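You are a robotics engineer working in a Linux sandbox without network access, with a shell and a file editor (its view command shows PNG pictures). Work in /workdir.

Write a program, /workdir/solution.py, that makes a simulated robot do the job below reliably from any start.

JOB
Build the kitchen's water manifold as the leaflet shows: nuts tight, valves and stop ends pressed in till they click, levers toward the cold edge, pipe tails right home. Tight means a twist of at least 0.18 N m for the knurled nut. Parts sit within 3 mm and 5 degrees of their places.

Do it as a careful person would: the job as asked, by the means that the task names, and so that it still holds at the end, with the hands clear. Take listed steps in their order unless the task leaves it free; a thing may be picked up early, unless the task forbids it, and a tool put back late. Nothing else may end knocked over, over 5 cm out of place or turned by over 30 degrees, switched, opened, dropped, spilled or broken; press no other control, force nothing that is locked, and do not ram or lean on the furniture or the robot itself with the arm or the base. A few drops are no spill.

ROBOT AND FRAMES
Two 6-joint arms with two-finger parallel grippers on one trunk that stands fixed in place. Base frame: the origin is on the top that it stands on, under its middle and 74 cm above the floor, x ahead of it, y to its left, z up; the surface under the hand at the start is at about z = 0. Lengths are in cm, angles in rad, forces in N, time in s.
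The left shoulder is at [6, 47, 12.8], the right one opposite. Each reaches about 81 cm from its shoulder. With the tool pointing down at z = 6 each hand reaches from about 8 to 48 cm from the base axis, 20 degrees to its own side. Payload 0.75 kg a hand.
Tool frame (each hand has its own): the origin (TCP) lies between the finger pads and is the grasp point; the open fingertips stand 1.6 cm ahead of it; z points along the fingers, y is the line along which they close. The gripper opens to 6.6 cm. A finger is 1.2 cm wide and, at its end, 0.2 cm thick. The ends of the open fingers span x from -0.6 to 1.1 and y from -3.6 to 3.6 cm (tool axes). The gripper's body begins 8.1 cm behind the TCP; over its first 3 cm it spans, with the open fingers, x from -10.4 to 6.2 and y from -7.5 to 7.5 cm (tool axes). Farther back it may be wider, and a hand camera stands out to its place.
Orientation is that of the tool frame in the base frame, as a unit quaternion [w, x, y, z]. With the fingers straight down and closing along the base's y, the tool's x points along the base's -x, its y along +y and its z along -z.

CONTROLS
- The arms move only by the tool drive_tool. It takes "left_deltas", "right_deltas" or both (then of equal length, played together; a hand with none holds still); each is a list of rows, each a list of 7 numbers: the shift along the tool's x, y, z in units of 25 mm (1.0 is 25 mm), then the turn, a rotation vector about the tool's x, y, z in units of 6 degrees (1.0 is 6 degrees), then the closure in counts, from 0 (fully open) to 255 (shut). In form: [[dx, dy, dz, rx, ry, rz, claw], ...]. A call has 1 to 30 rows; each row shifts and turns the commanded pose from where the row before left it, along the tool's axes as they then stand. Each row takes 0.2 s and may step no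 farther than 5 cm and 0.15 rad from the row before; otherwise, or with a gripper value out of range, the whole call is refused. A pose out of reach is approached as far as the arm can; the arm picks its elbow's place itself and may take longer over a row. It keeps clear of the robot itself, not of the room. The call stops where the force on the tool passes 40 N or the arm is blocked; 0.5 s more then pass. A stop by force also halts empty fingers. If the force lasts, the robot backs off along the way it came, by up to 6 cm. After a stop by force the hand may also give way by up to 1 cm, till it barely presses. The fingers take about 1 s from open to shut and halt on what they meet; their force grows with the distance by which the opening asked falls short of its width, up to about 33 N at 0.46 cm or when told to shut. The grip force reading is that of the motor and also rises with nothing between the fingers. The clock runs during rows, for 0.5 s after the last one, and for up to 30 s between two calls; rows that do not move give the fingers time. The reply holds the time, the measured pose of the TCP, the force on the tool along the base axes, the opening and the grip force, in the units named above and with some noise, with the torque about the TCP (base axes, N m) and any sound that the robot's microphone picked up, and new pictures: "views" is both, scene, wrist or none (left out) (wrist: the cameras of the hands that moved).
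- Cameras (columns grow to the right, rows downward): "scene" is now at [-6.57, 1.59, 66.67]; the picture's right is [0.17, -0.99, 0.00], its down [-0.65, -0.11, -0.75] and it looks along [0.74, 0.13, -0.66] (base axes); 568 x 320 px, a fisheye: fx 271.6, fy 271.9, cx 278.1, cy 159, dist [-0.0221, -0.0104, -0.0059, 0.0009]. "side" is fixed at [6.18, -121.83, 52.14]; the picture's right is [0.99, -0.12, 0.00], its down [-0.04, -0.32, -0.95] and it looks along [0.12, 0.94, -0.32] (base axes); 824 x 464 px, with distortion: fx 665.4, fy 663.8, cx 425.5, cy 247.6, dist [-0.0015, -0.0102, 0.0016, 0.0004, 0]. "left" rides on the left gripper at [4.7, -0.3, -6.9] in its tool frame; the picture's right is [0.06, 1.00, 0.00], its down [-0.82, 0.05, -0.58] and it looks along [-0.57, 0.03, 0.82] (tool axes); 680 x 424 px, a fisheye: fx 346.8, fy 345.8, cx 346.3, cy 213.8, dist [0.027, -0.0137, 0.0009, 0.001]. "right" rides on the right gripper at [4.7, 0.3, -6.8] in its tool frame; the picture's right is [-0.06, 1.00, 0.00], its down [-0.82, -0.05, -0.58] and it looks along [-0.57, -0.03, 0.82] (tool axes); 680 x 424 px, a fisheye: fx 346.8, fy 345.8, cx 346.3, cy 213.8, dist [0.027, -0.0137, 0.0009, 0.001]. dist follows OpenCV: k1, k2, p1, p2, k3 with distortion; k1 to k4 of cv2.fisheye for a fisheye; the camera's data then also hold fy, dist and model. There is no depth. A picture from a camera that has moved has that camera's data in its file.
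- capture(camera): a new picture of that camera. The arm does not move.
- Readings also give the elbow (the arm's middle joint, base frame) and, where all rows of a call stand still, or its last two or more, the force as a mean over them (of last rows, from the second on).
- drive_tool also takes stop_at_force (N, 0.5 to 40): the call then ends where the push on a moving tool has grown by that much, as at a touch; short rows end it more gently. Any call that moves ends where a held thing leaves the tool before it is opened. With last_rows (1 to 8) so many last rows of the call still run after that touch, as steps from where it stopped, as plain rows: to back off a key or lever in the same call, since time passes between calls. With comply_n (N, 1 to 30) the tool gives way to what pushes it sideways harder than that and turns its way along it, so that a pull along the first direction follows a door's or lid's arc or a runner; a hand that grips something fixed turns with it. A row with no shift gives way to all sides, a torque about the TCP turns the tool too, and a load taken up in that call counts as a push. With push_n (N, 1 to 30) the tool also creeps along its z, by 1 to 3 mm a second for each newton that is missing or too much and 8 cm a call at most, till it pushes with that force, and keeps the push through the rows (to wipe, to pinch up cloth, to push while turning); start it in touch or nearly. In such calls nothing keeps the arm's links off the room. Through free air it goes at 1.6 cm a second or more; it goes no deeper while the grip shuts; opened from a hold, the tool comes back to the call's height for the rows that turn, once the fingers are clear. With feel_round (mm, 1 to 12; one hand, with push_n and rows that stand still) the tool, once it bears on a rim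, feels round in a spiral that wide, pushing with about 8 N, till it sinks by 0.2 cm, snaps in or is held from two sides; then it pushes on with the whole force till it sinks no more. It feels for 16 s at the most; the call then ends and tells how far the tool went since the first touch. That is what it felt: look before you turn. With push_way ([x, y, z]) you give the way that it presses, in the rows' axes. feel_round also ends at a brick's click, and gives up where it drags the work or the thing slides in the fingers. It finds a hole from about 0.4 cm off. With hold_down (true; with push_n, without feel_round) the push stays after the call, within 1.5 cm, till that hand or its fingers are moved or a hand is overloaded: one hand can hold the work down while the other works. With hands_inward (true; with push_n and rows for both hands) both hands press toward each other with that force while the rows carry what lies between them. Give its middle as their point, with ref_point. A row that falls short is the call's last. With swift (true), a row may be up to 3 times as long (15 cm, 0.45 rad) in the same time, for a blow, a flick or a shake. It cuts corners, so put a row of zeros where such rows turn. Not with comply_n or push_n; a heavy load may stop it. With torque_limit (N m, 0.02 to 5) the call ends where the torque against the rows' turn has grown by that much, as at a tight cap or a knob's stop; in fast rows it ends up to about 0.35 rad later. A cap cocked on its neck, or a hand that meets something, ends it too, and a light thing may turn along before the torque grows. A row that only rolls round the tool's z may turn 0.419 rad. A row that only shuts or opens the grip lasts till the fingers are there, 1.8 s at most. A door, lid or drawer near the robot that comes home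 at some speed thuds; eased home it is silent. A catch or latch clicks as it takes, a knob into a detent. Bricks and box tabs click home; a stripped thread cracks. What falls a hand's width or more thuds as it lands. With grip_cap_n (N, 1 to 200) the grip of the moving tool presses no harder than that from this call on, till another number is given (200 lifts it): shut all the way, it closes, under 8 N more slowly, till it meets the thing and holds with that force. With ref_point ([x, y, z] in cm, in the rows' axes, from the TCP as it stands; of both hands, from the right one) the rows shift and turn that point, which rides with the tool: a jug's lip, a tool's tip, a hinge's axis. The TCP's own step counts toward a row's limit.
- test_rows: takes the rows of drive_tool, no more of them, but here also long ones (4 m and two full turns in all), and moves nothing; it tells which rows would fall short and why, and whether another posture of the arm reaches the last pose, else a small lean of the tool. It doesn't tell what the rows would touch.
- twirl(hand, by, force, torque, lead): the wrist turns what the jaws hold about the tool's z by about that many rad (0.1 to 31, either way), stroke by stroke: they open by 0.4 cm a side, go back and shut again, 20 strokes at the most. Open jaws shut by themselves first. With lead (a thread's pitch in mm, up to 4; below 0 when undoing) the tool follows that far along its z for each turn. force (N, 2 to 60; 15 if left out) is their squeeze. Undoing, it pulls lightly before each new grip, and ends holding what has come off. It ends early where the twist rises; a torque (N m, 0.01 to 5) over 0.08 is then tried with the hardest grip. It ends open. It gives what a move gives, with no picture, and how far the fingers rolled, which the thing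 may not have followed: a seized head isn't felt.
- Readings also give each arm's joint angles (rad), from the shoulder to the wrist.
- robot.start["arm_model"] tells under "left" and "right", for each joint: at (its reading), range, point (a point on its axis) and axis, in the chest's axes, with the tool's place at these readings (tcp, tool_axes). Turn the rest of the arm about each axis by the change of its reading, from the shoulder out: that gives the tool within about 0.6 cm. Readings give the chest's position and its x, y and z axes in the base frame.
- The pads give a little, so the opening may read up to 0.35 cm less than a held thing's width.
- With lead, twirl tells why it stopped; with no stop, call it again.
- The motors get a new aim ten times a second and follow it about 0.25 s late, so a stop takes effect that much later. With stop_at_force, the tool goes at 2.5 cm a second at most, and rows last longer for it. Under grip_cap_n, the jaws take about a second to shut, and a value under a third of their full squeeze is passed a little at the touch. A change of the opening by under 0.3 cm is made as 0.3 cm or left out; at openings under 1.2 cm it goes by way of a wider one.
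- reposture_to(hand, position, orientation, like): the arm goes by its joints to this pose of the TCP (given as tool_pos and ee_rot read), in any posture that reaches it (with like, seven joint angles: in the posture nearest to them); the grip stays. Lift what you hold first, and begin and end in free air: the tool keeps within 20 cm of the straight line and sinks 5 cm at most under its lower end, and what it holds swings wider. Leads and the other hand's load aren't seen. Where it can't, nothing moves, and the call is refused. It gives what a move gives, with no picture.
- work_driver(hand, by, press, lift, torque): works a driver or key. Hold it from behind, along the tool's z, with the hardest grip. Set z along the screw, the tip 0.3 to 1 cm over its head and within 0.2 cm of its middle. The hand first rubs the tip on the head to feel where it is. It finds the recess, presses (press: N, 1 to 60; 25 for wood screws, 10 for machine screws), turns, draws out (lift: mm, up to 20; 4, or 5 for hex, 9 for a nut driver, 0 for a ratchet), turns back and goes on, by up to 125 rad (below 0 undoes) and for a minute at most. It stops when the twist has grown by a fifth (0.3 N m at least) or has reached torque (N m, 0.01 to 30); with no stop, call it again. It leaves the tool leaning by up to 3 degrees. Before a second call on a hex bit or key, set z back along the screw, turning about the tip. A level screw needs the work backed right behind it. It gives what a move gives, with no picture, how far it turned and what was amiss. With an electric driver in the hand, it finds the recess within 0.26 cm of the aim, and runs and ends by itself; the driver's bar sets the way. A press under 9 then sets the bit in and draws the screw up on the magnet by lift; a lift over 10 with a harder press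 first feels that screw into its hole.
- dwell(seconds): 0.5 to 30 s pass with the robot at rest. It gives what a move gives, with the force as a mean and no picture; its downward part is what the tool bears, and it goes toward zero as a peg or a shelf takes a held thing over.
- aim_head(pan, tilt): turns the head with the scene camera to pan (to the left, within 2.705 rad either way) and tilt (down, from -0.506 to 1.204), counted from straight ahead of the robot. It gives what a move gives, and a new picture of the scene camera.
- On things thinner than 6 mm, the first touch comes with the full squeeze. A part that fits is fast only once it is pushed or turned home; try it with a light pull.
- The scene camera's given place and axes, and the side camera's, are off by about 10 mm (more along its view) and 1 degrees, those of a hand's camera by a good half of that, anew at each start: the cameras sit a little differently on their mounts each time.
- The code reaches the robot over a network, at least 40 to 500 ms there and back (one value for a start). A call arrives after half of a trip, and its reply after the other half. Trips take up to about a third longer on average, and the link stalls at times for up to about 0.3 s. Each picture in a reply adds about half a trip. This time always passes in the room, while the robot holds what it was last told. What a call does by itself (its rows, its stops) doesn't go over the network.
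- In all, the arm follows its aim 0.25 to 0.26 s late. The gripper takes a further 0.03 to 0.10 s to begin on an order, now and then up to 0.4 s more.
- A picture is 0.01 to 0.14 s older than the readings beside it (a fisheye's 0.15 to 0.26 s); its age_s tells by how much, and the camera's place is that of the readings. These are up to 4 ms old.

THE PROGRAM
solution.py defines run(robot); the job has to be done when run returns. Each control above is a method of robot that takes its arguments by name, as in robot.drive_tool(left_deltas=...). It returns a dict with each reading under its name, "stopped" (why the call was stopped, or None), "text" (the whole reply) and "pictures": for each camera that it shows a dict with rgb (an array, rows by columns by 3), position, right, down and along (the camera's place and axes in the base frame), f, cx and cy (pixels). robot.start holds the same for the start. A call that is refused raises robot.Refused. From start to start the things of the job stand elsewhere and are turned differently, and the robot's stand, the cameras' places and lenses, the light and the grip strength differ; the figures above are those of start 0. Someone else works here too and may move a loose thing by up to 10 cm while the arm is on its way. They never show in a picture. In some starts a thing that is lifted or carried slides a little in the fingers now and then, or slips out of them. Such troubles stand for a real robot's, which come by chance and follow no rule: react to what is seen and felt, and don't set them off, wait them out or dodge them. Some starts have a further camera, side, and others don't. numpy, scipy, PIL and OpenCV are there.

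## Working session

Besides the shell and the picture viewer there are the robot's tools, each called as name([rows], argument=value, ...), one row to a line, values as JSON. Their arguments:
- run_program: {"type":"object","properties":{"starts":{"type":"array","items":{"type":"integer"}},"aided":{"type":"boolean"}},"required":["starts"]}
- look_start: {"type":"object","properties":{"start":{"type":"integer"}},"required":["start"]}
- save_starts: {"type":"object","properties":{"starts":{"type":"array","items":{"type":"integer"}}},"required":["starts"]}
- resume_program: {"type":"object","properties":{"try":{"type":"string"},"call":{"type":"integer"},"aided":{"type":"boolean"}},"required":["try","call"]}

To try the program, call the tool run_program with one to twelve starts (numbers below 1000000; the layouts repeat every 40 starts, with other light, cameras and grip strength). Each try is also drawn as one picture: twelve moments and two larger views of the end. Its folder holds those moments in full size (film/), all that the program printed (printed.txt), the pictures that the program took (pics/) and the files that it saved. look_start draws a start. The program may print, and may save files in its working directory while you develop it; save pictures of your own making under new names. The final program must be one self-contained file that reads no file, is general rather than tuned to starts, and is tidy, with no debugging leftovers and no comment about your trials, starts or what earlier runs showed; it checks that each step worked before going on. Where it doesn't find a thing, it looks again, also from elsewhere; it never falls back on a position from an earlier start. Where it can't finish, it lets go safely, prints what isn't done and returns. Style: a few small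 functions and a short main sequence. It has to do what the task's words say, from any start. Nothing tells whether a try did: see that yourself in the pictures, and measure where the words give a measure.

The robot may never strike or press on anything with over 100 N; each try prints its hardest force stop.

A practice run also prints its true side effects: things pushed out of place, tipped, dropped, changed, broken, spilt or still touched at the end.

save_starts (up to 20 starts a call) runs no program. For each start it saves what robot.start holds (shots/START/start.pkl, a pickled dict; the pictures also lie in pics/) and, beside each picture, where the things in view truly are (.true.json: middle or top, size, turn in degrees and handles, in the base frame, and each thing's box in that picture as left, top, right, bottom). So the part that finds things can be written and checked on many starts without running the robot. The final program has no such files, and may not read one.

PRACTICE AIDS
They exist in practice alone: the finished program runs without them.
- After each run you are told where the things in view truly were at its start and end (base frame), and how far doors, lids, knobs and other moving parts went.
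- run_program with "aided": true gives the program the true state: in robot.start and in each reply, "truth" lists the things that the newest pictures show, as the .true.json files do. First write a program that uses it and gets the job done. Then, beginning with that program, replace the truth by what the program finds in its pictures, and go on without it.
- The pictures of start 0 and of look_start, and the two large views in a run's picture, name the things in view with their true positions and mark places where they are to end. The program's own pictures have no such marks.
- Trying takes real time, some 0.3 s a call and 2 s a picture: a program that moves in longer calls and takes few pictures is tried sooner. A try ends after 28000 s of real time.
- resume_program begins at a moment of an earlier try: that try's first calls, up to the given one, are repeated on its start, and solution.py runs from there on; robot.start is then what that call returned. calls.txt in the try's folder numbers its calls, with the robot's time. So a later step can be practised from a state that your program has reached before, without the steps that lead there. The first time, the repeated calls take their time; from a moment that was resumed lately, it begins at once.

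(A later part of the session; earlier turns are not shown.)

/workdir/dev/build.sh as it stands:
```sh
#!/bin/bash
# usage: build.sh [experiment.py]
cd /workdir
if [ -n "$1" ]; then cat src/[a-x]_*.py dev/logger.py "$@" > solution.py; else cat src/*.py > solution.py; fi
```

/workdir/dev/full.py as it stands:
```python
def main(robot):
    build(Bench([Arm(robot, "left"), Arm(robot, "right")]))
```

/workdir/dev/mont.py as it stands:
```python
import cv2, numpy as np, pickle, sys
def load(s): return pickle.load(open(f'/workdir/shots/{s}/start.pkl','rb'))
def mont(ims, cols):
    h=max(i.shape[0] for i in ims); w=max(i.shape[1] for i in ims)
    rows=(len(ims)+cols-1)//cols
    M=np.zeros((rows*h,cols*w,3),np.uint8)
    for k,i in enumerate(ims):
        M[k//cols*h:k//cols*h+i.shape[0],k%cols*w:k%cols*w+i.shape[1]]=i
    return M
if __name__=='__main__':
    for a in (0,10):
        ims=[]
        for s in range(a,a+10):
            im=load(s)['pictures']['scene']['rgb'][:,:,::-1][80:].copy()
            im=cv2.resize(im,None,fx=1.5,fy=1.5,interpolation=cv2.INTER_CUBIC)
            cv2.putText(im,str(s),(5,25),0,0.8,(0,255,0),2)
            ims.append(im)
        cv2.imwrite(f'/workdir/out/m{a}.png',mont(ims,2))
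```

```bash
cd /workdir; cat src/i_plan.py src/j_moves.py
```

```text
# ---------------------------------------------------------------- planning

REGRIP, DETOUR = 2.0, 9.0
HUBS = np.array([shift(x, 0, 22) @ turn(*spin) for x in (22, 32) for spin in Rotation.random(150, 1).as_rotvec()])


def other(bench, arm):
    return bench.arms[arm is bench.arms[0]]


def jostling(*holds):
    """A price that grows as two hands with these holds come near each other, also on their way in and out."""
    price = 0
    for still, moving in holds, holds[::-1]:
        points = np.vstack([apply(moving["pose"] @ shift(z=-back), hand_points(moving["width"] + spare))
                            for back, spare in ((0, 0), (0, SPARE), (1.3, SPARE), (4, SPARE), (8, SPARE))])
        for solids, least, ample in (fingers(still["width"]), 0.2, 1), (HAND_BODY, 1.8, 3.5):
            free = Thing("hand", solids, still["pose"]).distance(points).min()
            price = max(price, np.interp(free, (least, ample), (1.2, 0), left=np.inf))
    return price


class Route:
    """Prices the ways of a part to one of its targets: straight, by way of a stand on which it is gripped anew,
    and by way of the other hand. After repeated mishaps the prices vary at random, so that other ways get tried."""

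    def __init__(self, bench, part, targets):
        self.bench, self.part, self.kind, self.targets = bench, part, KINDS[part.name], targets
        self.relief = Relief(bench.obstacles(part))
        self.stands = bench.stands(self.kind, self.relief)
        self.whim = 0.5 * max(0, bench.failures - 1)

    def effort(self, arm, poses, holds, in_air=False):
        """How awkward it is for the hand to have the part at each pose with each hold; infinite where it cannot."""
        tools = poses[:, None] @ holds["pose"]
        lean = np.arccos(np.clip(-tools[..., 2, 2], -1, 1))
        if in_air:
            room = np.minimum(arm.room(tools, self.part), arm.room(tools @ shift(z=-8), self.part))
            able, costs = (room > 0.1) & (arm.sign * tools[..., 1, 2] < -0.3), 0.2 * lean
        else:
            room = np.minimum(arm.room(tools, self.part), arm.room(shift(z=2.5) @ tools, self.part))
            able, costs = (room > 0) & (lean < 0.8), lean + 3 * lean ** 2
        costs += np.interp(room, (0, 0.15, 0.35), (1.6, 0.4, 0)) + 0.02 * abs(arm.joints_for(tools)[..., 5]) + holds["price"]
        costs += self.whim * np.random.random(costs.shape)
        for width in set(holds["width"]):
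            some = able & (holds["width"] == width)
            costs[some] += self.relief.crowding(tools[some], hand_points(width + SPARE))
        return np.where(able, costs, np.inf)

    def final_effort(self, arm, holds):
        """The effort at the targets, where a nut has to be held along its axis."""
        askew = (self.kind.name == "nut") & (holds["pose"][:, 2, 2] > -0.99)
        return np.where(askew, np.inf, self.effort(arm, self.targets, holds))

    @cached_property
    def stand_costs(self):
        costs = np.full(len(self.stands), np.inf)
        for arm in self.bench.arms:
            onward = self.final_effort(arm, self.kind.holds).min(0)
            able = np.isfinite(onward)
            costs = np.minimum(costs, (self.effort(arm, self.stands, self.kind.holds[able]) + onward[able]).min(1, initial=np.inf))
        return costs + REGRIP

    def set_down(self, arm, holds, by_stand):
        """For each hold the least cost to the end, and the place where the hand then sets the part down."""
        places, costs = self.targets, self.final_effort(arm, holds)
        if by_stand:
            useful = np.argsort(self.stand_costs)[:150]
            places = np.concatenate([places, self.stands[useful]])
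            costs = np.vstack([costs, self.effort(arm, self.stands[useful], holds) + self.stand_costs[useful, None]])
        return costs.min(0), places[costs.argmin(0)]

    @cache
    def takings(self, taker):
        onward = self.set_down(taker, self.kind.holds, True)[0]
        holds = self.kind.holds[np.isfinite(onward)]
        return holds, self.effort(taker, HUBS, holds, True) + onward[np.isfinite(onward)]

    def pass_on(self, arm, hold):
        """The least cost to the end by way of the other hand, with the hub where they meet and that hand's hold."""
        holds, costs = self.takings(other(self.bench, arm))
        costs, best = costs + self.effort(arm, HUBS, hold[None], True) + REGRIP, (np.inf, None, None)
        for k in np.argsort(costs.min(0)):
            hub = costs[:, k].argmin()
            if costs[hub, k] < best[0]:
                best = min(best, (costs[hub, k] + jostling(hold, holds[k]), HUBS[hub], holds[k]), key=lambda way: way[0])
        return best

    def cheapest(self, offers):
        """Of the offers, each an arm with holds and their costs so far, the best: its cost, arm and hold,
        where to bring the part, and the other hand's hold if that is to take it there."""
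        best = (np.inf,)
        for regrips in 0, 1:
            for arm, holds, costs in offers:
                if len(holds) and best[0] > regrips * REGRIP + costs.min():
                    onward, places = self.set_down(arm, holds, regrips > 0)
                    k = (costs + onward).argmin()
                    best = min(best, (costs[k] + onward[k], arm, holds[k], places[k], None), key=lambda plan: plan[0])
        for arm, holds, costs in offers:
            for k in np.argsort(costs)[:12]:
                if best[0] > 2 * REGRIP + costs[k]:
                    onward, hub, taken = self.pass_on(arm, holds[k])
                    best = min(best, (costs[k] + onward, arm, holds[k], hub, taken), key=lambda plan: plan[0])
        return best

    def plan(self):
        """The best plan for the part as it rests or is held. Where it has no other, it names no place:
        the part is then to be laid down somewhere else first."""
        offers = [(arm, np.array([(arm.hold, arm.width, 0)], HOLD), np.zeros(1))
                  for arm in self.bench.arms if arm.held is self.part]
        for arm in [] if offers else self.bench.arms:
            costs = self.effort(arm, self.part.pose[None], self.kind.holds)[0]
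            offers.append((arm, self.kind.holds[np.isfinite(costs)], costs[np.isfinite(costs)]))
        detours = [(DETOUR + costs.min(), arm, holds[costs.argmin()], None, None) for arm, holds, costs in offers if len(holds)]
        return min(self.cheapest(offers), *detours, (np.inf,), key=lambda plan: plan[0])


# ---------------------------------------------------------------- moves

SLIPS = [shift(x, 0, z) @ turn(y=angle * DEG) for x, z in ((0, 0), (0.7, 0), (-0.7, 0), (0, 0.7), (0, -0.7))
         for angle in range(-48, 49, 12)]
TRIES = [(0, 0), (0, 0), (0.16, 0), (-0.16, 0), (0, 0.14), (0, -0.14), (0.32, 0), (-0.32, 0)]


def bulk(arm):
    """Points of the hand and of what it holds, in the tool's frame."""
    points = hand_points(round(arm.opening * 2) / 2)
    return np.vstack([points, apply(inv(arm.hold), KINDS[arm.held.name].points)]) if arm.held else points


def travel(bench, arm, goal, **options):
    """Goes to the goal, or as little above it as need be, by a short way that keeps clear of everything."""
    def lifted(pose, height, hub=None):
        x, y, z = pose[:3, 3]
        return arm.within_reach(shift(*np.subtract(hub or (x, y), (x, y)), max(0, height - z)) @ pose)

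    def price(path):
        poses = np.array([arm.pose_at(q) for q in path])
        headroom = relief.headroom(points @ poses[:, :3, :3].swapaxes(1, 2) + poses[:, None, :3, 3], 1.8).min(1)
        return len(path) + 10 * np.maximum(0, 1.5 - headroom).sum() + 500 * max(0, -0.05 - arm.room(poses).min())

    relief, points, start = Relief(bench.obstacles(arm.held)), bulk(arm), arm.pose_at(arm.aim)
    goal = arm.within_reach(goal)
    goal = lifted(goal, goal[2, 3] + min(6, 0.7 - relief.headroom(apply(goal, points), 0.6).min()))
    arm.align()
    arm.trim = np.zeros(6)
    paths = [arm.path([lifted(start, height), *(lifted(end, height, hub) for end in (start, goal) if hub),
                       lifted(goal, height), goal])
             for hub in (None, (30, 18 * arm.sign)) for height in (0, 12, 15, 18, 21, 24, 28)]
    note("  travel", arm.side, goal[:3, 3], np.argmin([price(p) for p in paths]), min(map(price, paths)))
    arm.follow(min(paths, key=price), **options)


def look(bench, arm, goal):
    travel(bench, arm, goal, rest=2, views="wrist")
    return View(arm)


def check_hold(bench, arm, view):
    """Learns from the view how the held part sits in the fingers, in which it may have slid or swung. Returns whether
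    it has done so. A small shift along the line of sight alone is not believed, as one view tells distance poorly."""
    pad, part = arm.pose @ shift(*PAD), arm.held
    seen = best_fit(part, view, bench.things(part), (0.01, 0.04, 0.02, 0.3, 0.05, 0.3), pad,
                    pad @ SLIPS @ inv(pad) @ part.pose, 0.33 if part.name == "nut" else 0.55)
    slip = gap(pad, seen.pose @ inv(part.pose) @ pad)
    note("  held", seen.support, seen.seen, slip / U)
    sight, moved = unit(middle(part) - view.pose[:3, 3]), middle(seen) - middle(part)
    if norm(np.cross(moved, sight)) < 0.15 and norm(moved) < 0.5:
        seen.pose = shift(*-(moved @ sight) * sight) @ seen.pose
    part.pose = seen.pose @ lever_turn(seen, view, bench.things(part))
    arm.hold = inv(part.pose) @ arm.pose
    return norm(slip[:3]) > 5 * DEG or norm(slip[3:]) > 0.6


def from_cold_edge(bench, valve):
    """A view of a seated valve in which its lever shows against its body."""
    ahead = heading(bench.plate.pose[:, 1])
    ways = np.array(list(product((0, -0.35, 0.35), (0, -0.25, 0.25), (0, 0.25, 0.5))))
    goals = np.array([facing(middle(valve), ahead + swing, 0.15 - back, 17, roll, 0.34 + back) for swing, roll, back in ways])
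    prices = abs(ways).sum(1) + Relief(bench.obstacles()).crowding(goals, hand_points(FULL_OPENING))
    prices = np.array([prices + 10 * np.maximum(0, 0.15 - arm.room(goals)) + 0.3 * arm.at_home() for arm in bench.arms])
    side, way = np.unravel_index(prices.argmin(), prices.shape)
    note("  cold edge", side, ways[way], prices.min())
    take_turn(bench, bench.arms[side])
    travel(bench, bench.arms[side], goals[way])
    bench.arms[side].grip(FULL_OPENING, views="wrist")
    return View(bench.arms[side])


def survey(bench):
    """Looks over the whole bench, after repeated mishaps from other places than before."""
    views = []
    for arm in bench.arms:
        arm.grip(FULL_OPENING)
        for lookout in LOOKOUTS[arm.side]:
            spots = lookout + np.random.uniform(-1, 1, (20, 3)) * (7, 7, 50) * (bench.failures > 1)
            goals = [arm.within_reach(facing(np.array([x, y, 0]), azimuth * DEG, 0.1, 34)) for x, y, azimuth in spots]
            views.append(look(bench, arm, max(goals, key=lambda goal: min(arm.room(goal), 0.15))))
        travel(bench, arm, arm.home)
    bench.recognise(views)


def way_up(tool):
    """The steepest way along the pads."""
    return unit(UP - tool[2, 1] * tool[:3, 1])


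def aloof(tool):
    """A pose that is clear of a part between the fingers, and has it in view."""
    return shift(*2.5 * way_up(tool)) @ tool @ shift(z=-6.5)


def grasp(arm, part, hold, way):
    """Comes to the part against the way and grips it."""
    tool, width = part.pose @ hold["pose"], hold["width"]
    arm.grip(width + SPARE)
    arm.settle(shift(*2.5 * way) @ tool, way, 0.12)
    arm.move(tool, pace=0.5)
    short = way @ (arm.pose - tool)[:3, 3]
    if short > 0.12:
        arm.move(shift(*-short * way) @ tool)
    miss = gap(tool, arm.pose)
    arm.grip(0)
    note("  gripped", arm.opening, miss / U, gap(tool, arm.pose) / U)
    if abs(arm.opening + 0.1 - width) > 0.4:
        arm.grip(max(width, arm.opening) + SPARE)
        raise Mishap(f"the fingers missed the {part.name}")
    arm.held, arm.hold, arm.width = part, hold["pose"] @ step(miss * (0, 1, 0, 1, 0, 1)), width


def release(arm, way):
    arm.bear(0)
    arm.held = None
    arm.grip(arm.width + SPARE)
    arm.move(shift(*way) @ arm.pose_at(arm.aim), pace=1.0)


def take_turn(bench, arm):
    """Sends the other arm home."""
    idle = other(bench, arm)
    if not idle.at_home():
        travel(bench, idle, idle.home)


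def lookalikes(part):
    """Poses in which a part may truly rest when it seems from afar to rest as it does, and the support that rules them out."""
    if part.name in ("nut", "stop end"):
        spins = [np.eye(4), turn(x=np.pi),
                 *(turn(z=yaw) @ turn(y=tilt) for yaw in turns(30) for tilt in (np.pi / 2, ON_BOSS))]
        return [shift(*middle(part) + (x, y, 0)) @ spin @ shift(z=-part.high[2] / 2)
                for spin in spins for x, y in product((-0.4, 0.4), repeat=2)], 0.7
    poses = [part.pose @ shift(x) for x in np.arange(-part.high[0], part.high[0] + 0.1, 1.2)]
    return poses + [part.pose @ overturned(2.3)] * (part.name == "clamp"), 0.88


def spot(bench, arm, part, hold):
    """Looks at the part from where the hand is about to take it, and learns how it truly rests."""
    take_turn(bench, arm)
    arm.grip(hold["width"] + 2.5)
    view, seat = look(bench, arm, aloof(part.pose @ hold["pose"])), bench.seat_of(part)
    seen = best_fit(part, view, bench.things(part), (0.03, 0.03, 0.01 if seat else 0.2, 0.6, 0.6, 0.12),
                    shift(*middle(part)), *() if seat else lookalikes(part))
    note("  spot", part.name, seen.support, seen.seen, gap(shift(*middle(part)), seen.pose @ inv(part.pose) @ shift(*middle(part))) / U)
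    if seen.support < 0.42 or norm(middle(seen) - middle(part)) > 1.5:
        raise Mishap(f"the {part.name} is not where it was")
    part.pose = seen.pose if seat else seen.pose @ lever_turn(seen, view, bench.things(part))


def pick(route, arm, hold):
    """Grips the part and lifts it, unless it is one that is screwed or pushed in and has entered its seat.
    Returns False instead if a close look shows that the hold is much worse than planned."""
    part, planned = route.part, route.effort(arm, route.part.pose[None], hold[None])
    spot(route.bench, arm, part, hold)
    if route.effort(arm, part.pose[None], hold[None]) > planned + 1.2 + route.whim:
        note("  replan", planned, route.effort(arm, part.pose[None], hold[None]))
        return False
    seat = route.bench.seat_of(part)
    grasp(arm, part, hold, way_up(part.pose @ hold["pose"]))
    if not seat or seat.step < NUTS:
        arm.move(shift(z=2.5) @ part.pose @ arm.hold, pace=0.6)
    return True


def hand_over(bench, giver, hub, hold):
    part, taker = giver.held, other(bench, giver)
    take_turn(bench, giver)
    if check_hold(bench, giver, look(bench, giver, hub @ giver.hold)):
        return
    taker.grip(hold["width"] + 2.5)
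    travel(bench, taker, part.pose @ hold["pose"] @ shift(z=-12))
    taker.move(part.pose @ hold["pose"] @ shift(z=-6), rest=2, views="wrist")
    view, others = View(taker), [Thing("fingers", fingers(giver.opening), giver.pose)]
    seen = fit(part, [view], others, [0.03] * 3 + [0.5] * 3, 1.0)
    note("  offered", seen.support, seen.seen, gap(part.pose, seen.pose) / U)
    part.pose = seen.pose @ lever_turn(seen, view, others)
    grasp(taker, part, hold, -(part.pose @ hold["pose"])[:3, 2])
    release(giver, -9 * giver.pose[:3, 2])
    travel(bench, giver, giver.home)


def sink(arm, goal, force):
    """Lets the hand down toward the goal till it sticks and bears this force, or is pushed aside. It goes by steps
    and, once it meets resistance, by pressing. Returns its height above the goal."""
    start, height, stride = arm.pose, arm.pose[2, 3] - goal[2, 3], 0.55
    while height > -0.8 and norm((arm.pose - start)[:2, 3]) < 0.45 and arm.press <= force + 10:
        if arm.press:
            arm.bear(arm.press)
        else:
            arm.glide(arm.joints_for(shift(z=height - stride) @ goal))
        before, height = height, arm.pose[2, 3] - goal[2, 3]
        stuck = before - height < 0.1
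        note("  lower", float(arm.press), gap(goal @ inv(arm.hold), arm.held.pose) / U if arm.held else gap(goal, arm.pose) / U, arm.force, "snap" * arm.clicked)
        if stuck and arm.force[2] > force:
            break
        if arm.press:
            arm.press += 4 * stuck
        elif arm.force[2] > (7 if stuck else 12) or stride > 1.2:
            arm.aim, arm.press = arm.joints, 8
        else:
            stride += 0.25 * stuck
    return height


def shove(arm, goal):
    """Presses straight down, harder step by step, till there is a click."""
    for force in range(19, 41, 3):
        if arm.clicked or norm(arm.force) > 34 or arm.pose[2, 3] < goal[2, 3] - 0.7:
            break
        arm.bear(force)
        note("  poke", float(arm.press), (arm.pose - goal)[:3, 3], arm.force, arm.clicked, "held" * bool(arm.held))


def withstands_pull(arm):
    """Tells whether the held part stays down under a light pull."""
    arm.bear(0)
    limit = arm.pose[2, 3] + 0.4
    for _ in range(2):
        if arm.pose[2, 3] < limit:
            arm.bear(-8)
            note("  pull", arm.pose[2, 3] - limit + 0.4, arm.force)
    stays = arm.pose[2, 3] < limit
    arm.bear(0)
    return stays


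def take_aim(bench, arm, place, site):
    """Checks the hold and the site in the newest picture; returns where the place truly is."""
    view = View(arm)
    if check_hold(bench, arm, view):
        raise Mishap(f"the {arm.held.name} has slid in the fingers")
    return bench.centred(bench.locate(site, view) @ place, site, view) if site else place


def confirm_entry(bench, arm, place, short):
    """Makes sure that a part has gone down into its bore with the hand, and has not given way in the fingers."""
    if arm.held.name in PEG_FEET and not arm.clicked:
        arm.grip(0, views="wrist")
        if check_hold(bench, arm, View(arm)):
            miss = gap(place, arm.held.pose)
            if norm(miss[:2]) > 0.2 or miss[5] > short + 0.3:
                raise Mishap(f"the {arm.held.name} has given way in the fingers")


def enter(bench, arm, place, site, force, short):
    """Brings the held part down to its place in the site, the things that are to take it, till it is at most
    this much short of it. It aims anew whenever it lands on a rim. Returns the true place."""
    entry = max(0, -Relief(bench.obstacles(arm.held)).headroom(apply(place, KINDS[arm.held.name].points), 0.45).min())
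    look(bench, arm, shift(z=entry + 1) @ place @ arm.hold @ shift(-1.5, 0, -3.5))
    place = take_aim(bench, arm, place, site)
    arm.move(shift(z=entry + 2.7) @ place @ arm.hold, pace=1.5)
    for offset in TRIES:
        arm.move(shift(z=entry + 0.8) @ place @ arm.hold, pace=0.6, rest=1, views="wrist")
        place = take_aim(bench, arm, place, site)
        aside = shift(*turn(z=heading(arm.pose[:, 0]))[:2, :2] @ offset)
        goal = aside @ place @ arm.hold
        arm.settle(shift(z=entry + 0.7) @ goal, UP, 0.08, inv(arm.hold)[:3, 3])
        if -0.8 < sink(arm, goal, force) < short:
            confirm_entry(bench, arm, place, short)
            return aside @ place
        arm.bear(0)
        arm.move(shift(z=max(1.5, goal[2, 3] + entry + 0.8 - arm.pose[2, 3])) @ arm.pose, pace=0.6)
    raise Mishap(f"the {arm.held.name} does not go in")


def set_aside(bench, arm, place):
    part = arm.held
    place = enter(bench, arm, place, [bench.rack] if part.name in PEG_FEET else [], 7, 0.7)
    release(arm, 2.5 * way_up(arm.pose))
    part.pose = place
    arm.move(arm.pose_at(arm.aim) @ shift(z=-5))


def lay_down(bench, arm):
    """Lets go of the held part just above a bare spot of the bench, with as much room round it as can be had."""
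    part, tool, relief = arm.held, hand_pose((0, 0, 0), 0), Relief(bench.obstacles(arm.held))
    tool[2, 3] = 0.3 - apply(tool, bulk(arm))[:, 2].min()
    for margin in 6, 3, 1.5:
        goals = bench.bare_spots(apply(tool, bulk(arm)), relief, margin) @ tool
        if arm.room(goals).max(initial=0) > 0.1:
            goal = goals[arm.room(goals).argmax()]
            travel(bench, arm, shift(z=3) @ goal)
            arm.move(goal, pace=0.5)
            break
    release(arm, 6 * UP)
    part.pose = shift(z=-lowest(part)) @ part.pose


def carry(bench, part, targets):
    """Gets the part into a hand that can bring it to one of the targets; returns that arm and target."""
    for _ in range(8):
        route = Route(bench, part, targets)
        cost, *plan = route.plan()
        if cost == np.inf:
            break
        arm, hold, place, taken = plan
        note("plan", part.name, cost, arm.side, "lean", place is None or np.arccos(-(place @ hold["pose"])[2, 2]) / DEG, place is None or place[:3, 3], taken is not None)
        if arm.held is not part and not pick(route, arm, hold):
            continue
        if place is None:
            lay_down(bench, arm)
        elif taken is not None:
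            hand_over(bench, arm, place, taken)
        elif norm(place[:3, 3] - targets[0, :3, 3]) > 0.1:
            set_aside(bench, arm, place)
        else:
            return arm, place
    raise Mishap(f"the {part.name} is out of reach")
```

```bash
cd /workdir; cat src/k_job.py src/z_main.py dev/logger.py
```

```text
# ---------------------------------------------------------------- the job

PATIENCE, NUT_POST = 9, 2.3


def clicked(bench):
    return any(arm.clicked for arm in bench.arms)


def targets(bench, seat, part):
    """The poses in which the part fits the seat. A nut may start with a slight lean."""
    pose, leans = bench.seat_pose(seat), [np.eye(4)]
    for arm in bench.arms if seat.name == "nut" else []:
        axis = np.cross(unit((inv(pose) @ shift(*arm.shoulder))[:3, 3] * (1, 1, 0)), -UP)
        leans += [turn(*axis * angle * DEG) for angle in (2, 4, 6)]
    poses = np.concatenate([pose @ lean @ KINDS[seat.name].symmetry for lean in leans])
    return poses[[np.argmin([norm(gap(pose, part.pose)) for pose in poses])]] if bench.seat_of(part) else poses


def choose(bench):
    """The next seat and its part: one that has entered its seat, one that is in hand, or the easiest to bring."""
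    parts, costs = [arm.held for arm in bench.arms if arm.held] or bench.loose, {}
    for part in filter(bench.seat_of, parts):
        return bench.seat_of(part), part
    for seat in bench.due_seats():
        if min(costs.values(), default=np.inf) > 2 * REGRIP:
            costs |= {(seat, part): Route(bench, part, targets(bench, seat, part)).plan()[0]
                      for part in parts if part.name == seat.name}
    if min(costs.values(), default=np.inf) == np.inf:
        raise Mishap(f"no {bench.due_seats()[0].name} is to be had")
    return min(costs, key=costs.get)


def free_rolls(bench, arm, tool):
    """The ends of the longest roll that the hand can make about its axis without coming near anything."""
    relief, now = Relief(bench.obstacles(arm.held)), arm.wound(arm.joints_for(tool))
    rolls = np.linspace(-2.8, 2.8, 57)
    free = [relief.headroom(apply(tool @ turn(z=roll - now), skin(HAND_BODY, 1.5)), 0.9).min() > 0 for roll in rolls]
    first, last = max(np.flatnonzero(np.diff(np.r_[0, free, 0])).reshape(-1, 2), key=np.ptp, default=(0, 0))
    if last - first < 5:
        raise Mishap("there is no room to turn the nut")
    return rolls[first], rolls[last - 1]


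def proves_tight(arm):
    """Turns on by tiny steps, and tells whether the twist stays well above what is asked."""
    twists = [0, 0]
    while len(twists) < 18 and min(twists[-2:]) < 0.34:
        arm.nudge(0.025)
        twists.append(arm.twist)
    note("  twists", np.array(twists), arm.opening)
    return np.minimum(twists[1:], twists[:-1]).max() > 0.26


def start_nut(bench, arm, seat, place, first, last):
    """Sets the held nut on its stud and turns it about its own axis till it has caught. Returns its true place."""
    for _ in range(3):
        place = place @ turn(z=arm.wound(arm.joints_for(place @ arm.hold)) - first)
        place = enter(bench, arm, place, bench.assembly(), seat.force, seat.short)
        arm.move(shift(z=-0.3) @ arm.pose)
        arm.wind(last, inv(arm.hold)[:3, 3], torque_limit=0.15)
        if withstands_pull(arm):
            return place
        arm.move(shift(z=2) @ arm.pose, pace=1.0)
    raise Mishap("the nut does not catch the thread")


def flank(arm, post):
    """Brings the open fingers round the nut: low enough to hold it, and clear of the clamp under it."""
    post = post @ turn(z=arm.wound(arm.joints) - arm.wound(arm.joints_for(post))) @ shift(-0.1)
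    for _ in range(4):
        miss = (arm.pose - post)[:3, 3]
        note("  flank", miss)
        if norm(miss[:2]) < 0.27 and abs(miss[2]) < 0.22:
            return
        arm.settle(post, UP, 0.15, slack=0.15)
        arm.bear(0)
    if abs(arm.pose - post)[2, 3] > 0.35:
        raise Mishap("the fingers do not come round the nut")


def drawn_in(arm, post):
    """Slackens the arm that grips the nut. Returns the post, moved to where the fingers have drawn the hand."""
    arm.bear(0)
    if abs(arm.opening + 0.08 - arm.width) > 0.22:
        raise Mishap("the fingers are not on the nut")
    closing = arm.pose[:3, 1]
    return shift(*closing * (closing @ (arm.pose - post)[:3, 3])) @ post


def screw_on(bench, arm, seat, place):
    """Turns the held nut down, stroke by stroke, till it is tight right from the start of a stroke."""
    first, last = free_rolls(bench, arm, place @ arm.hold)
    if not (bench.seat_of(arm.held) and withstands_pull(arm)):
        place = start_nut(bench, arm, seat, place, first, last)
    arm.held.pose, arm.held = shift(z=0.4) @ bench.seat_pose(seat), None
    post = place @ hand_pose((0, 0, NUT_POST), 0)
    for _ in range(int(80 / (last - first)) + 3):
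        post = drawn_in(arm, post)
        arm.grip(arm.width + 1.5 * SPARE)
        flank(arm, post)
        arm.wind(first)
        flank(arm, post)
        arm.grip(0)
        post = drawn_in(arm, post)
        stopped = arm.wind(last, torque_limit=0.12) or arm.twist > 0.17
        note("  stroke", (arm.pose - post)[:3, 3], (post - place)[:2, 3], arm.twist, arm.opening, stopped, arm.wound(arm.joints) - first)
        if stopped and arm.wound(arm.joints) < first + 0.6 and proves_tight(arm):
            return
    raise Mishap("the nut does not get tight")


def bed(bench, arm, seat, place):
    """Lowers a manifold into its cradles clear of their high end wall, and then slides it up to that wall."""
    goal = enter(bench, arm, place @ shift(-0.3), bench.assembly(), seat.force, seat.short) @ shift(0.5) @ arm.hold
    for _ in range(3):
        arm.bear(0)
        arm.move(shift(z=min(0.2, arm.pose[2, 3] - goal[2, 3])) @ goal, pace=0.2)
        sink(arm, goal, seat.force)
        if gap(goal @ inv(arm.hold), arm.held.pose)[3] > -0.25:
            break


def put_in(bench, arm, seat, place):
    """Lets the held part down into its seat, or sets it right if it has entered that already."""
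    if bench.seat_of(arm.held):
        sink(arm, place @ arm.hold, seat.force)
    else:
        place = enter(bench, arm, place, bench.assembly(), seat.force, seat.short)
    if seat.step >= PUSH_FITS:
        shove(arm, place @ arm.hold)


def press_home(bench, arm, seat, part):
    """Presses on the part's rim with both fingertips."""
    tool, top = arm.pose_at(arm.aim), apply(part.pose, (0, 0, part.high[2]))
    tip, proud = np.array([0.4 - np.clip(6 * tool[2, 0], -0.45, 0.45), 0, 1.6]), part.pose[2, 3] - seat.z
    goal = shift(*top - proud * UP - apply(tool, tip)) @ tool
    arm.grip(1.2 if seat.name == "pipe" else 1.7)
    arm.settle(shift(z=proud + 0.8) @ goal, UP, 0.1, tip)
    sink(arm, goal, 8)
    with suppress(Mishap):
        shove(arm, goal)
    arm.bear(0)
    arm.move(shift(z=proud + 0.8) @ goal, pace=0.6)
    arm.grip(part.high[0] * 2 + SPARE)
    part.pose = bench.seat_pose(seat)


def inspect(bench, seat, part, view):
    """Finds how the part sits in its seat; returns how far it is off its place."""
    bench.locate([*bench.assembly(), part], view)
    seen = best_fit(part, view, bench.things(part), (0.02, 0.02, 0.03, 0.5, 0.5, 0.3), part.pose)
    if seen.support < 0.35 or not bench.seat_of(seen):
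        raise Mishap(f"the {part.name} is not in its seat")
    part.pose = seen.pose @ lever_turn(seen, view, bench.things(part))
    miss = gap(bench.seat_pose(seat), part.pose)
    note("RESULT", *seat[1:4], seen.support, seen.seen, miss / U)
    return miss


def is_home(bench, arm, seat, part):
    """Draws the hand back from the part that it has let go, and tells whether that is right down in its seat."""
    place = bench.seat_pose(seat)
    part.pose = shift(z=np.clip(part.pose[2, 3] - place[2, 3], 0, 1)) @ place
    arm.move(arm.pose_at(arm.aim) @ shift(z=-6.5), rest=2, views="wrist")
    miss = inspect(bench, seat, part, View(arm))
    return miss[5] + abs(miss[1]) * part.high[0] < seat.high if seat.high else clicked(bench)


def is_square(bench, seat, part):
    if "valve" in part.name:
        inspect(bench, seat, part, from_cold_edge(bench, part))
    return abs(gap(bench.seat_pose(seat), part.pose)[2]) < 3 * DEG or len(KINDS[part.name].symmetry) > 2


def seat_part(bench, seat, part):
    arm, place = carry(bench, part, targets(bench, seat, part))
    {1: bed, NUTS: screw_on}.get(seat.step, put_in)(bench, arm, seat, place)
    release(arm, 2.5 * way_up(arm.pose))
    for presses in range(3):
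        if is_home(bench, arm, seat, part):
            return
        if seat.step < PUSH_FITS or presses == 2:
            raise Mishap(f"the {part.name} is not home")
        press_home(bench, arm, seat, part)


def install(bench):
    seat, part = choose(bench)
    for _ in range(3):
        seat_part(bench, seat, part)
        if is_square(bench, seat, part):
            return bench.accept(seat, part)
    raise Mishap(f"the {part.name} is not square")


def clear_hands(bench, keep):
    """Draws the hands back from the work. A part that is not in a seat is kept in hand, or else laid down."""
    for arm in sorted(bench.arms, key=lambda arm: bool(arm.held)):
        if arm.held and not bench.seat_of(arm.held):
            arm.bear(0)
            arm.move(shift(z=3) @ arm.pose, pace=1.0)
            if keep:
                continue
            lay_down(bench, arm)
        elif not arm.at_home():
            arm.width = max(arm.opening, arm.width * bool(arm.held))
            release(arm, -9 * arm.pose[:3, 2])
        travel(bench, arm, arm.home)


def work(bench):
    """Gets ready, as far as that is needed at first or after a mishap, and fits the next part."""
    if bench.failures:
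        clear_hands(bench, keep=bench.failures % 4)
    if not bench.plate:
        bench.plate = calibrate(bench.arms)
        calibrated(bench)
    if not bench.rack or bench.failures and not any(arm.held for arm in bench.arms):
        survey(bench)
        checkpoint(bench)
    install(bench)


def build(bench):
    refused = bench.arms[0].robot.Refused
    while len(bench.fitted) < len(SEATS) and bench.failures < PATIENCE:
        try:
            work(bench)
            bench.failures = 0
        except (Mishap, refused) as mishap:
            print("Trying again:", mishap)
            note("MISHAP", mishap)
            bench.failures += 1
        checkpoint(bench)
    with suppress(Mishap, refused):
        clear_hands(bench, keep=False)
    left = [seat.name for seat in SEATS if seat not in bench.fitted]
    print("Not fitted: " + ", ".join(left) if left else "The manifold is built.")


def run(robot):
    build(Bench([Arm(robot, "left"), Arm(robot, "right")]))

import pickle, sys, time, traceback
np.set_printoptions(precision=2, suppress=True, linewidth=200)
class Logger:
    def __init__(s,robot):
        s._r=robot; s.start=robot.start; s.Refused=robot.Refused; s.log=[('start',{},s.strip(robot.start))]; s.truth=robot.start.get('truth'); s.n=0
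    def strip(s,r):
        r=dict(r); r['pictures']={k:{a:b for a,b in v.items() if a!='rgb'} for k,v in r.get('pictures',{}).items()}; return r
    def __getattr__(s,n):
        def f(**kw):
            r=getattr(s._r,n)(**kw); s.log.append((n,kw,s.strip(r))); s.truth=r.get('truth',s.truth); s.n+=1; return r
        return f
    def save(s): pickle.dump(s.log,open('log.pkl','wb'))
LOG=[]
def run(robot):
    robot=Logger(robot); LOG.append(robot)
    try: main(robot)
    except Exception: note('CRASH',traceback.format_exc()); print(traceback.format_exc()[-500:])
    finally: robot.save(); print('calls',robot.n,'cpu %.0f'%time.process_time())
def note(*a):
    with open('notes.txt','a') as f: print(LOG[0].n+LOG[0].n0,*[round(float(x),2) if isinstance(x,(float,np.floating)) else x for x in a],file=f)
def checkpoint(B):
    if not B.rack: return
    r=B.arms[0].robot; T=lambda t:(t.name,t.pose)
    pickle.dump(dict(arms=[{k:getattr(a,k) for k in ('offsets','mount','trim','claw','command','aim','lead','known','hold','width')}|{'held':B.loose.index(a.held) if a.held else None} for a in B.arms],plate=B.plate.pose,rack=B.rack.pose,behind=B.fixtures[1].pose,loose=[T(t) for t in B.loose],fitted={SEATS.index(s):T(t) for s,t in B.fitted.items()}),open('ck%d.pkl'%(r.n+r.n0),'wb'))
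    note('checkpoint',len(B.fitted),'t=%.0f'%B.arms[0].robot.log[-1][2]['time'],'cpu=%.0f'%time.process_time()); r.save()
Logger.n0=0
def restore(robot,f):
    d=pickle.load(open('/workdir/runs/'+f,'rb')); arms=[Arm(robot,'left'),Arm(robot,'right')]; robot.n0=int(f.split('ck')[-1][:-4])
    B=Bench(arms); B.plate=Thing('plate',plate(),d['plate']); B.rack=Thing('rack',rack(),d['rack']); B.fixtures.append(Thing('behind',TRAY_AND_LEAFLET,d['behind']))
    B.loose=[Thing(n,KINDS[n].solids,p) for n,p in d['loose']]; B.fitted={SEATS[k]:Thing(n,KINDS[n].solids,p) for k,(n,p) in d['fitted'].items()}
    for a,s in zip(arms,d['arms']): a.__dict__.update(s); a.held=None if s['held'] is None else B.loose[s['held']]
    pickle.dump({a.side:(a.offsets,a.mount) for a in arms}|{'plate':B.plate.pose},open('cal.pkl','wb'))
    return B
def calibrated(B):
    pickle.dump({a.side:(a.offsets,a.mount) for a in B.arms}|{'plate':B.plate.pose},open('cal.pkl','wb')); note('calibrated')
U=np.array([DEG]*3+[1]*3)
```

```bash
cd /workdir; cat dev/plan40.py; echo ----; cat dev/t39.py; echo ----; cat dev/lib.py; ls runs | tail -30
```

```text
from lib import *
import time
NAMES={'hot manifold':'hot manifold','cold manifold':'cold manifold','pipe tail':'pipe','bridge clamp':'clamp','red stem valve':'red valve','blue stem valve':'blue valve','stop end':'stop end'}
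def world(s):
    st=load(s); T={}
    for f in glob.glob(f'/workdir/shots/{s}/pics/*.true.json'):
        d=json.load(open(f))
        for t in (d['things'] if isinstance(d,dict) else d): T[(t['name'],tuple(t['centre']))]=t
    T=list(T.values()); arms=[Arm(Fake(st),k) for k in ('left','right')]
    p=[t for t in T if 'plate' in t['name']][0]
    B=Bench(arms); B.plate=Thing('plate',plate(),shift(*p['centre'][:2])@turn(z=p['yaw']*DEG))
    pipes=[t['centre'] for t in T if t['name']=='pipe tail']; R=shift(max(c[0] for c in pipes)-6.4,max(c[1] for c in pipes)-10.8)
    B.rack=Thing('rack',rack(),R); B.fixtures.append(Thing('b',TRAY_AND_LEAFLET,R))
    def add(n,P): B.loose.append(Thing(n,KINDS[n].solids,P))
    for t in T:
        n=NAMES.get(t['name']); c=np.array(t['centre']); Y=turn(z=t['yaw']*DEG)
        if n and 'manifold' in n: add(n,shift(*c)@Y@shift(1.62,0,-2.15))
        if n=='clamp': add(n,shift(*c)@Y@turn(x=np.pi*(t['tilt']>90))@shift(z=-.7))
        if n and 'valve' in n and t['tilt']>45: 
            th=Thing(n,KINDS[n].solids,np.eye(4)); P=Y@turn(z=LY)@lying(1.3,6,ROLL*DEG); add(n,shift(*(c-apply(P,(0,-.5,3)))[:2])@P)
    for k in range(6): add('pipe',R@shift(*[(0,-5.4),(0,-10.8),(6.4,10.8),(6.4,5.4),(6.4,0),(6.4,-5.4)][k],.8))
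    add('stop end',R@shift(-6.4,-5.4,1.2)); add('stop end',R@shift(0,0,1.2))
    for n,spots in (('red valve',[(-6.4,10.8),(-6.4,5.4),(-6.4,0)]),('blue valve',[(0,10.8),(0,5.4),(-6.4,-10.8)])):
        for x,y in spots[:B.missing(n)]: add(n,R@shift(x,y,1.2)@turn(z=-np.pi/2))
    for x,y in (14.5,59),(14.5,56): add('nut',R@shift(x,y,.8))
    return B
LY=np.pi/2; ROLL=25
import lib; lib.note=lambda *a:None
if __name__=='__main__':
  for s in map(int,sys.argv[1:]):
    B=world(s); t0=time.time(); out=[]
    while seats:=B.due_seats():
        try: seat,part=choose(B)
        except Mishap: seat=seats[0]; part=[p for p in B.loose if p.name==seat.name][0]
        T=targets(B,seat,part); tag=''
        for _ in range(6):
            cost,*plan=Route(B,part,T).plan()
            if cost==np.inf: tag+='FAIL'; break
            arm,hold,place,taken=plan; tag+='%s%s'%('' if tag else '%.1f'%cost,arm.side[0]); arm.held,arm.hold,arm.width=part,hold['pose'],hold['width']
            if place is None:
                tool=hand_pose((0,0,0),0); arm.opening=hold['width']; tool[2,3]=.3-apply(tool,bulk(arm))[:,2].min(); G=B.bare_spots(apply(tool,bulk(arm)),Relief(B.obstacles(part)))@tool; part.pose=G[arm.room(G).argmax()]@inv(arm.hold); arm.held=None; tag+='L'; print(middle(part),part.pose[2,:3])
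            elif taken is not None: o=other(B,arm); arm.held=None; o.held,o.hold,o.width=part,taken['pose'],taken['width']; tag+='H'
            elif norm(place[:3,3]-T[0,:3,3])>.1: arm.held=None; part.pose=place; tag+='S'
            else: tag+='%.0f'%(np.arccos(-(place@hold['pose'])[2,2]-1e-9)/DEG); arm.held=None; break
        for a in B.arms: a.held=None
        part.pose=B.seat_pose(seat); B.loose.remove(part); B.fitted[seat]=part
        if len(tag)>5 or float(tag[:3] if tag[0]!='F' else 9)>.6 or seat.name=='nut' and tag[-1]!='0': out.append(seat.name[:3]+':'+tag)
    print(s,'%.0fs'%(time.time()-t0),' '.join(out),flush=True)
----
from lib import *
# t39.py RUN a b : both hands
run=sys.argv[1]; log=pickle.load(open(f'/workdir/runs/{run}/log.pkl','rb')); cal=pickle.load(open(f'/workdir/runs/{run}/cal.pkl','rb'))
A=[Arm(Fake(log[0][2]),s) for s in ('left','right')]
for a in A: a.offsets,a.mount=cal[a.side]
for c in range(int(sys.argv[2]),int(sys.argv[3])+1):
    n,kw,r=log[c]
    for a in A: a.take(r)
    L,R=A; g=Thing('h',fingers(R.opening)+HAND_BODY,R.pose); P=apply(L.pose,hand_points(round(L.opening,1))); d=g.distance(P)
    who=kw.get('hand') or [k[:-7] for k in kw if 'deltas' in k][0]
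    print(c,n[:4],who[0],len(kw.get(who+'_deltas',[])),'L',L.pose[:3,3].round(1),'R',R.pose[:3,3].round(1),'d %.1f'%d.min(),apply(inv(L.pose),P[d.argmin()]).round(0),apply(inv(R.pose),P[d.argmin()]).round(0),'F %.0f %.0f'%(norm(L.force),norm(R.force)),'q3 %.2f %.2f'%(L.joints[2],R.joints[2]))
----
import glob, pickle, sys, json
sys.path.insert(0,'/workdir/dev')
for _f in sorted(glob.glob('/workdir/src/[a-x]_*.py')): exec(compile(open(_f).read(),_f,'exec'))
from mont import mont, load
np.set_printoptions(precision=2, suppress=True, linewidth=200)
class Fake:
    def __init__(s,start): s.start=start
def loadrun(d):
    d=glob.glob(f'/workdir/runs/{d}*')[0] if not d.startswith('/') else d
    log=pickle.load(open(d+'/log.pkl','rb'))
    files={c:sorted(glob.glob(d+f'/pics/*_{c}.png'),key=lambda f:int(f.split('/')[-1].split('_')[0])) for c in ('left','right','scene','side')}
    for n,kw,r in log:
        for c,p in r['pictures'].items(): p['file']=files[c].pop(0)
    return log
def mkview(arm,r):
    p=r['pictures'][arm.side]
    if 'rgb' not in p: p['rgb']=cv2.imread(p['file'])[:,:,::-1]
    arm.take(r); return View(arm)
def overlay(view,things,others=(),zoom=1,crop=None,reach=0.1,gamma=.75):
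    im=(255*(view.rgb[:,:,::-1]/255)**gamma).astype(np.uint8); im=cv2.resize(im,None,fx=zoom,fy=zoom,interpolation=cv2.INTER_CUBIC); P=[]
    for t in things:
        e=Edges(view,t,[o for o in list(things)+list(others) if o is not t]); e.seek(t.pose,reach); uv=view.pixels(apply(t.pose,e.points)); P.append(uv)
        m=np.full(len(uv),9.); m[e.found]=e.misses(t.pose)
        for u,k in zip(uv,m): cv2.circle(im,(int((u[0]+.5)*zoom),int((u[1]+.5)*zoom)),1 if zoom>1.5 else 0,(0,255,0) if abs(k)<1.2 else (255,0,255),-1)
    if crop:
        c=(view.pixels(np.mean([apply(t.pose,np.vstack([s.corners for s in t.solids])).mean(0) for t in things],0))*zoom)
        im=cv2.getRectSubPix(im,crop,(float(c[0]),float(c[1])))
    return im
def save(ims,cols,name='a'): cv2.imwrite(f'/workdir/out/{name}.png',mont(ims,cols))
def note(*a): print(*a)
def runviews(d,first=0,last=10**9,n=None):
    log=loadrun(d); st=log[0][2]; arms={s:Arm(Fake(st),s) for s in ('left','right')}
    cal=pickle.load(open(glob.glob(f'/workdir/runs/{d}*')[0]+'/cal.pkl','rb'))
    for s,a in arms.items(): a.offsets,a.mount=cal[s]
    V=[]
    todo=[(i,s,r) for i,(m,kw,r) in enumerate(log) for s in r['pictures'] if s in arms and first<i<=last and m!='capture']
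    for i,s,r in todo[-(n or 0):]: v=mkview(arms[s],r); v.call=i; V.append(v)
    return V,cal,log
def ortho(v,pose,xr,yr,res=.02,gamma=.7,grid=1):
    X=np.stack(np.meshgrid(np.arange(xr[0],xr[1],res),np.arange(yr[1],yr[0],-res),[0.]),-1)[:,:,0]
    o=cv2.remap(v.rgb,v.pixels(apply(pose,X)).astype(np.float32),None,cv2.INTER_CUBIC); o=(255*np.clip(o/255,0,1)**gamma).astype(np.uint8)[:,:,::-1].copy()
    for x in np.arange(np.ceil(xr[0]),xr[1],grid):
        u=int((x-xr[0])/res); cv2.putText(o,'%g'%x,(u-4,12),0,.35,(0,255,0))
        for y in np.arange(np.ceil(yr[0]),yr[1],grid): cv2.circle(o,(u,int((yr[1]-y)/res)),1,(0,255,0),-1)
    for y in np.arange(np.ceil(yr[0]),yr[1],grid): cv2.putText(o,'%g'%y,(0,int((yr[1]-y)/res)+3),0,.35,(0,255,0))
    return o
U=np.array([DEG]*3+[1]*3)
028_start85
028_start86
028_start88
028_start90
028_start97
029_start0
030_start125
030_start127
030_start128
030_start129
030_start131
030_start132
030_start133
030_start134
030_start137
030_start140
030_start149
030_start154
031_start165
031_start168
031_start169
031_start175
031_start176
031_start178
031_start179
031_start181
031_start182
031_start183
031_start191
031_start194
```

```bash
cd /workdir/dev; export OMP_NUM_THREADS=1; (timeout 500 python plan40.py 24 26 28 23 > /tmp/p1.txt 2>&1 &) ; timeout 500 python plan40.py 30 33 36 29 > /tmp/p2.txt 2>&1; sleep 20; cat /tmp/p1.txt /tmp/p2.txt
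```

```text
24 11s blu:1.9r24 blu:1.1r16 blu:3.9rHl0 pip:2.1r24 pip:1.3r16 pip:0.9r8
26 14s cla:2.1lSr0 nut:2.0lSr0 red:3.7r32 red:1.3r16 blu:1.3r16 blu:3.6rHl0 pip:3.2r32 pip:2.0r24 pip:2.0r24 pip:0.9r8 pip:0.7r8
28 21s cla:1.3l16 nut:0.7l6 red:3.9r32 blu:2.5r24 red:1.0r16 blu:5.1rHl0 pip:3.1r32 pip:2.0r24 pip:1.3r16 pip:0.8r8
23 16s col:1.2l8 red:1.1l16 blu:1.4l16 red:1.4r16 blu:1.0r16 blu:3.1rHl8 pip:2.0l24 pip:2.3r24 pip:2.0r24 pip:1.1r16 pip:0.7r8
30 7s col:1.5l8 nut:0.2l6 blu:3.4rHl0 sto:1.2r16 pip:0.9r8
33 32s red:1.4l16 red:2.4r24 red:2.3r24 blu:3.7rHl0 sto:3.1rSl16 sto:0.9r8 pip:3.1l32 pip:3.1r32 pip:3.1r32 pip:0.9r8 pip:0.7r8
36 8s red:0.9r8 blu:2.8rHl0 sto:2.5r16 pip:1.2r16
29 10s hot:1.3l8 col:1.2l0 cla:2.8lHr0 nut:2.0lSr0 red:1.1r16 blu:3.8rHl8 pip:2.0r16 pip:0.8r8
```

```bash
cd /workdir; dev/build.sh dev/full.py; python -m py_compile solution.py && echo ok; python -m pyflakes solution.py 2>/dev/null | head
```

```text
ok
```

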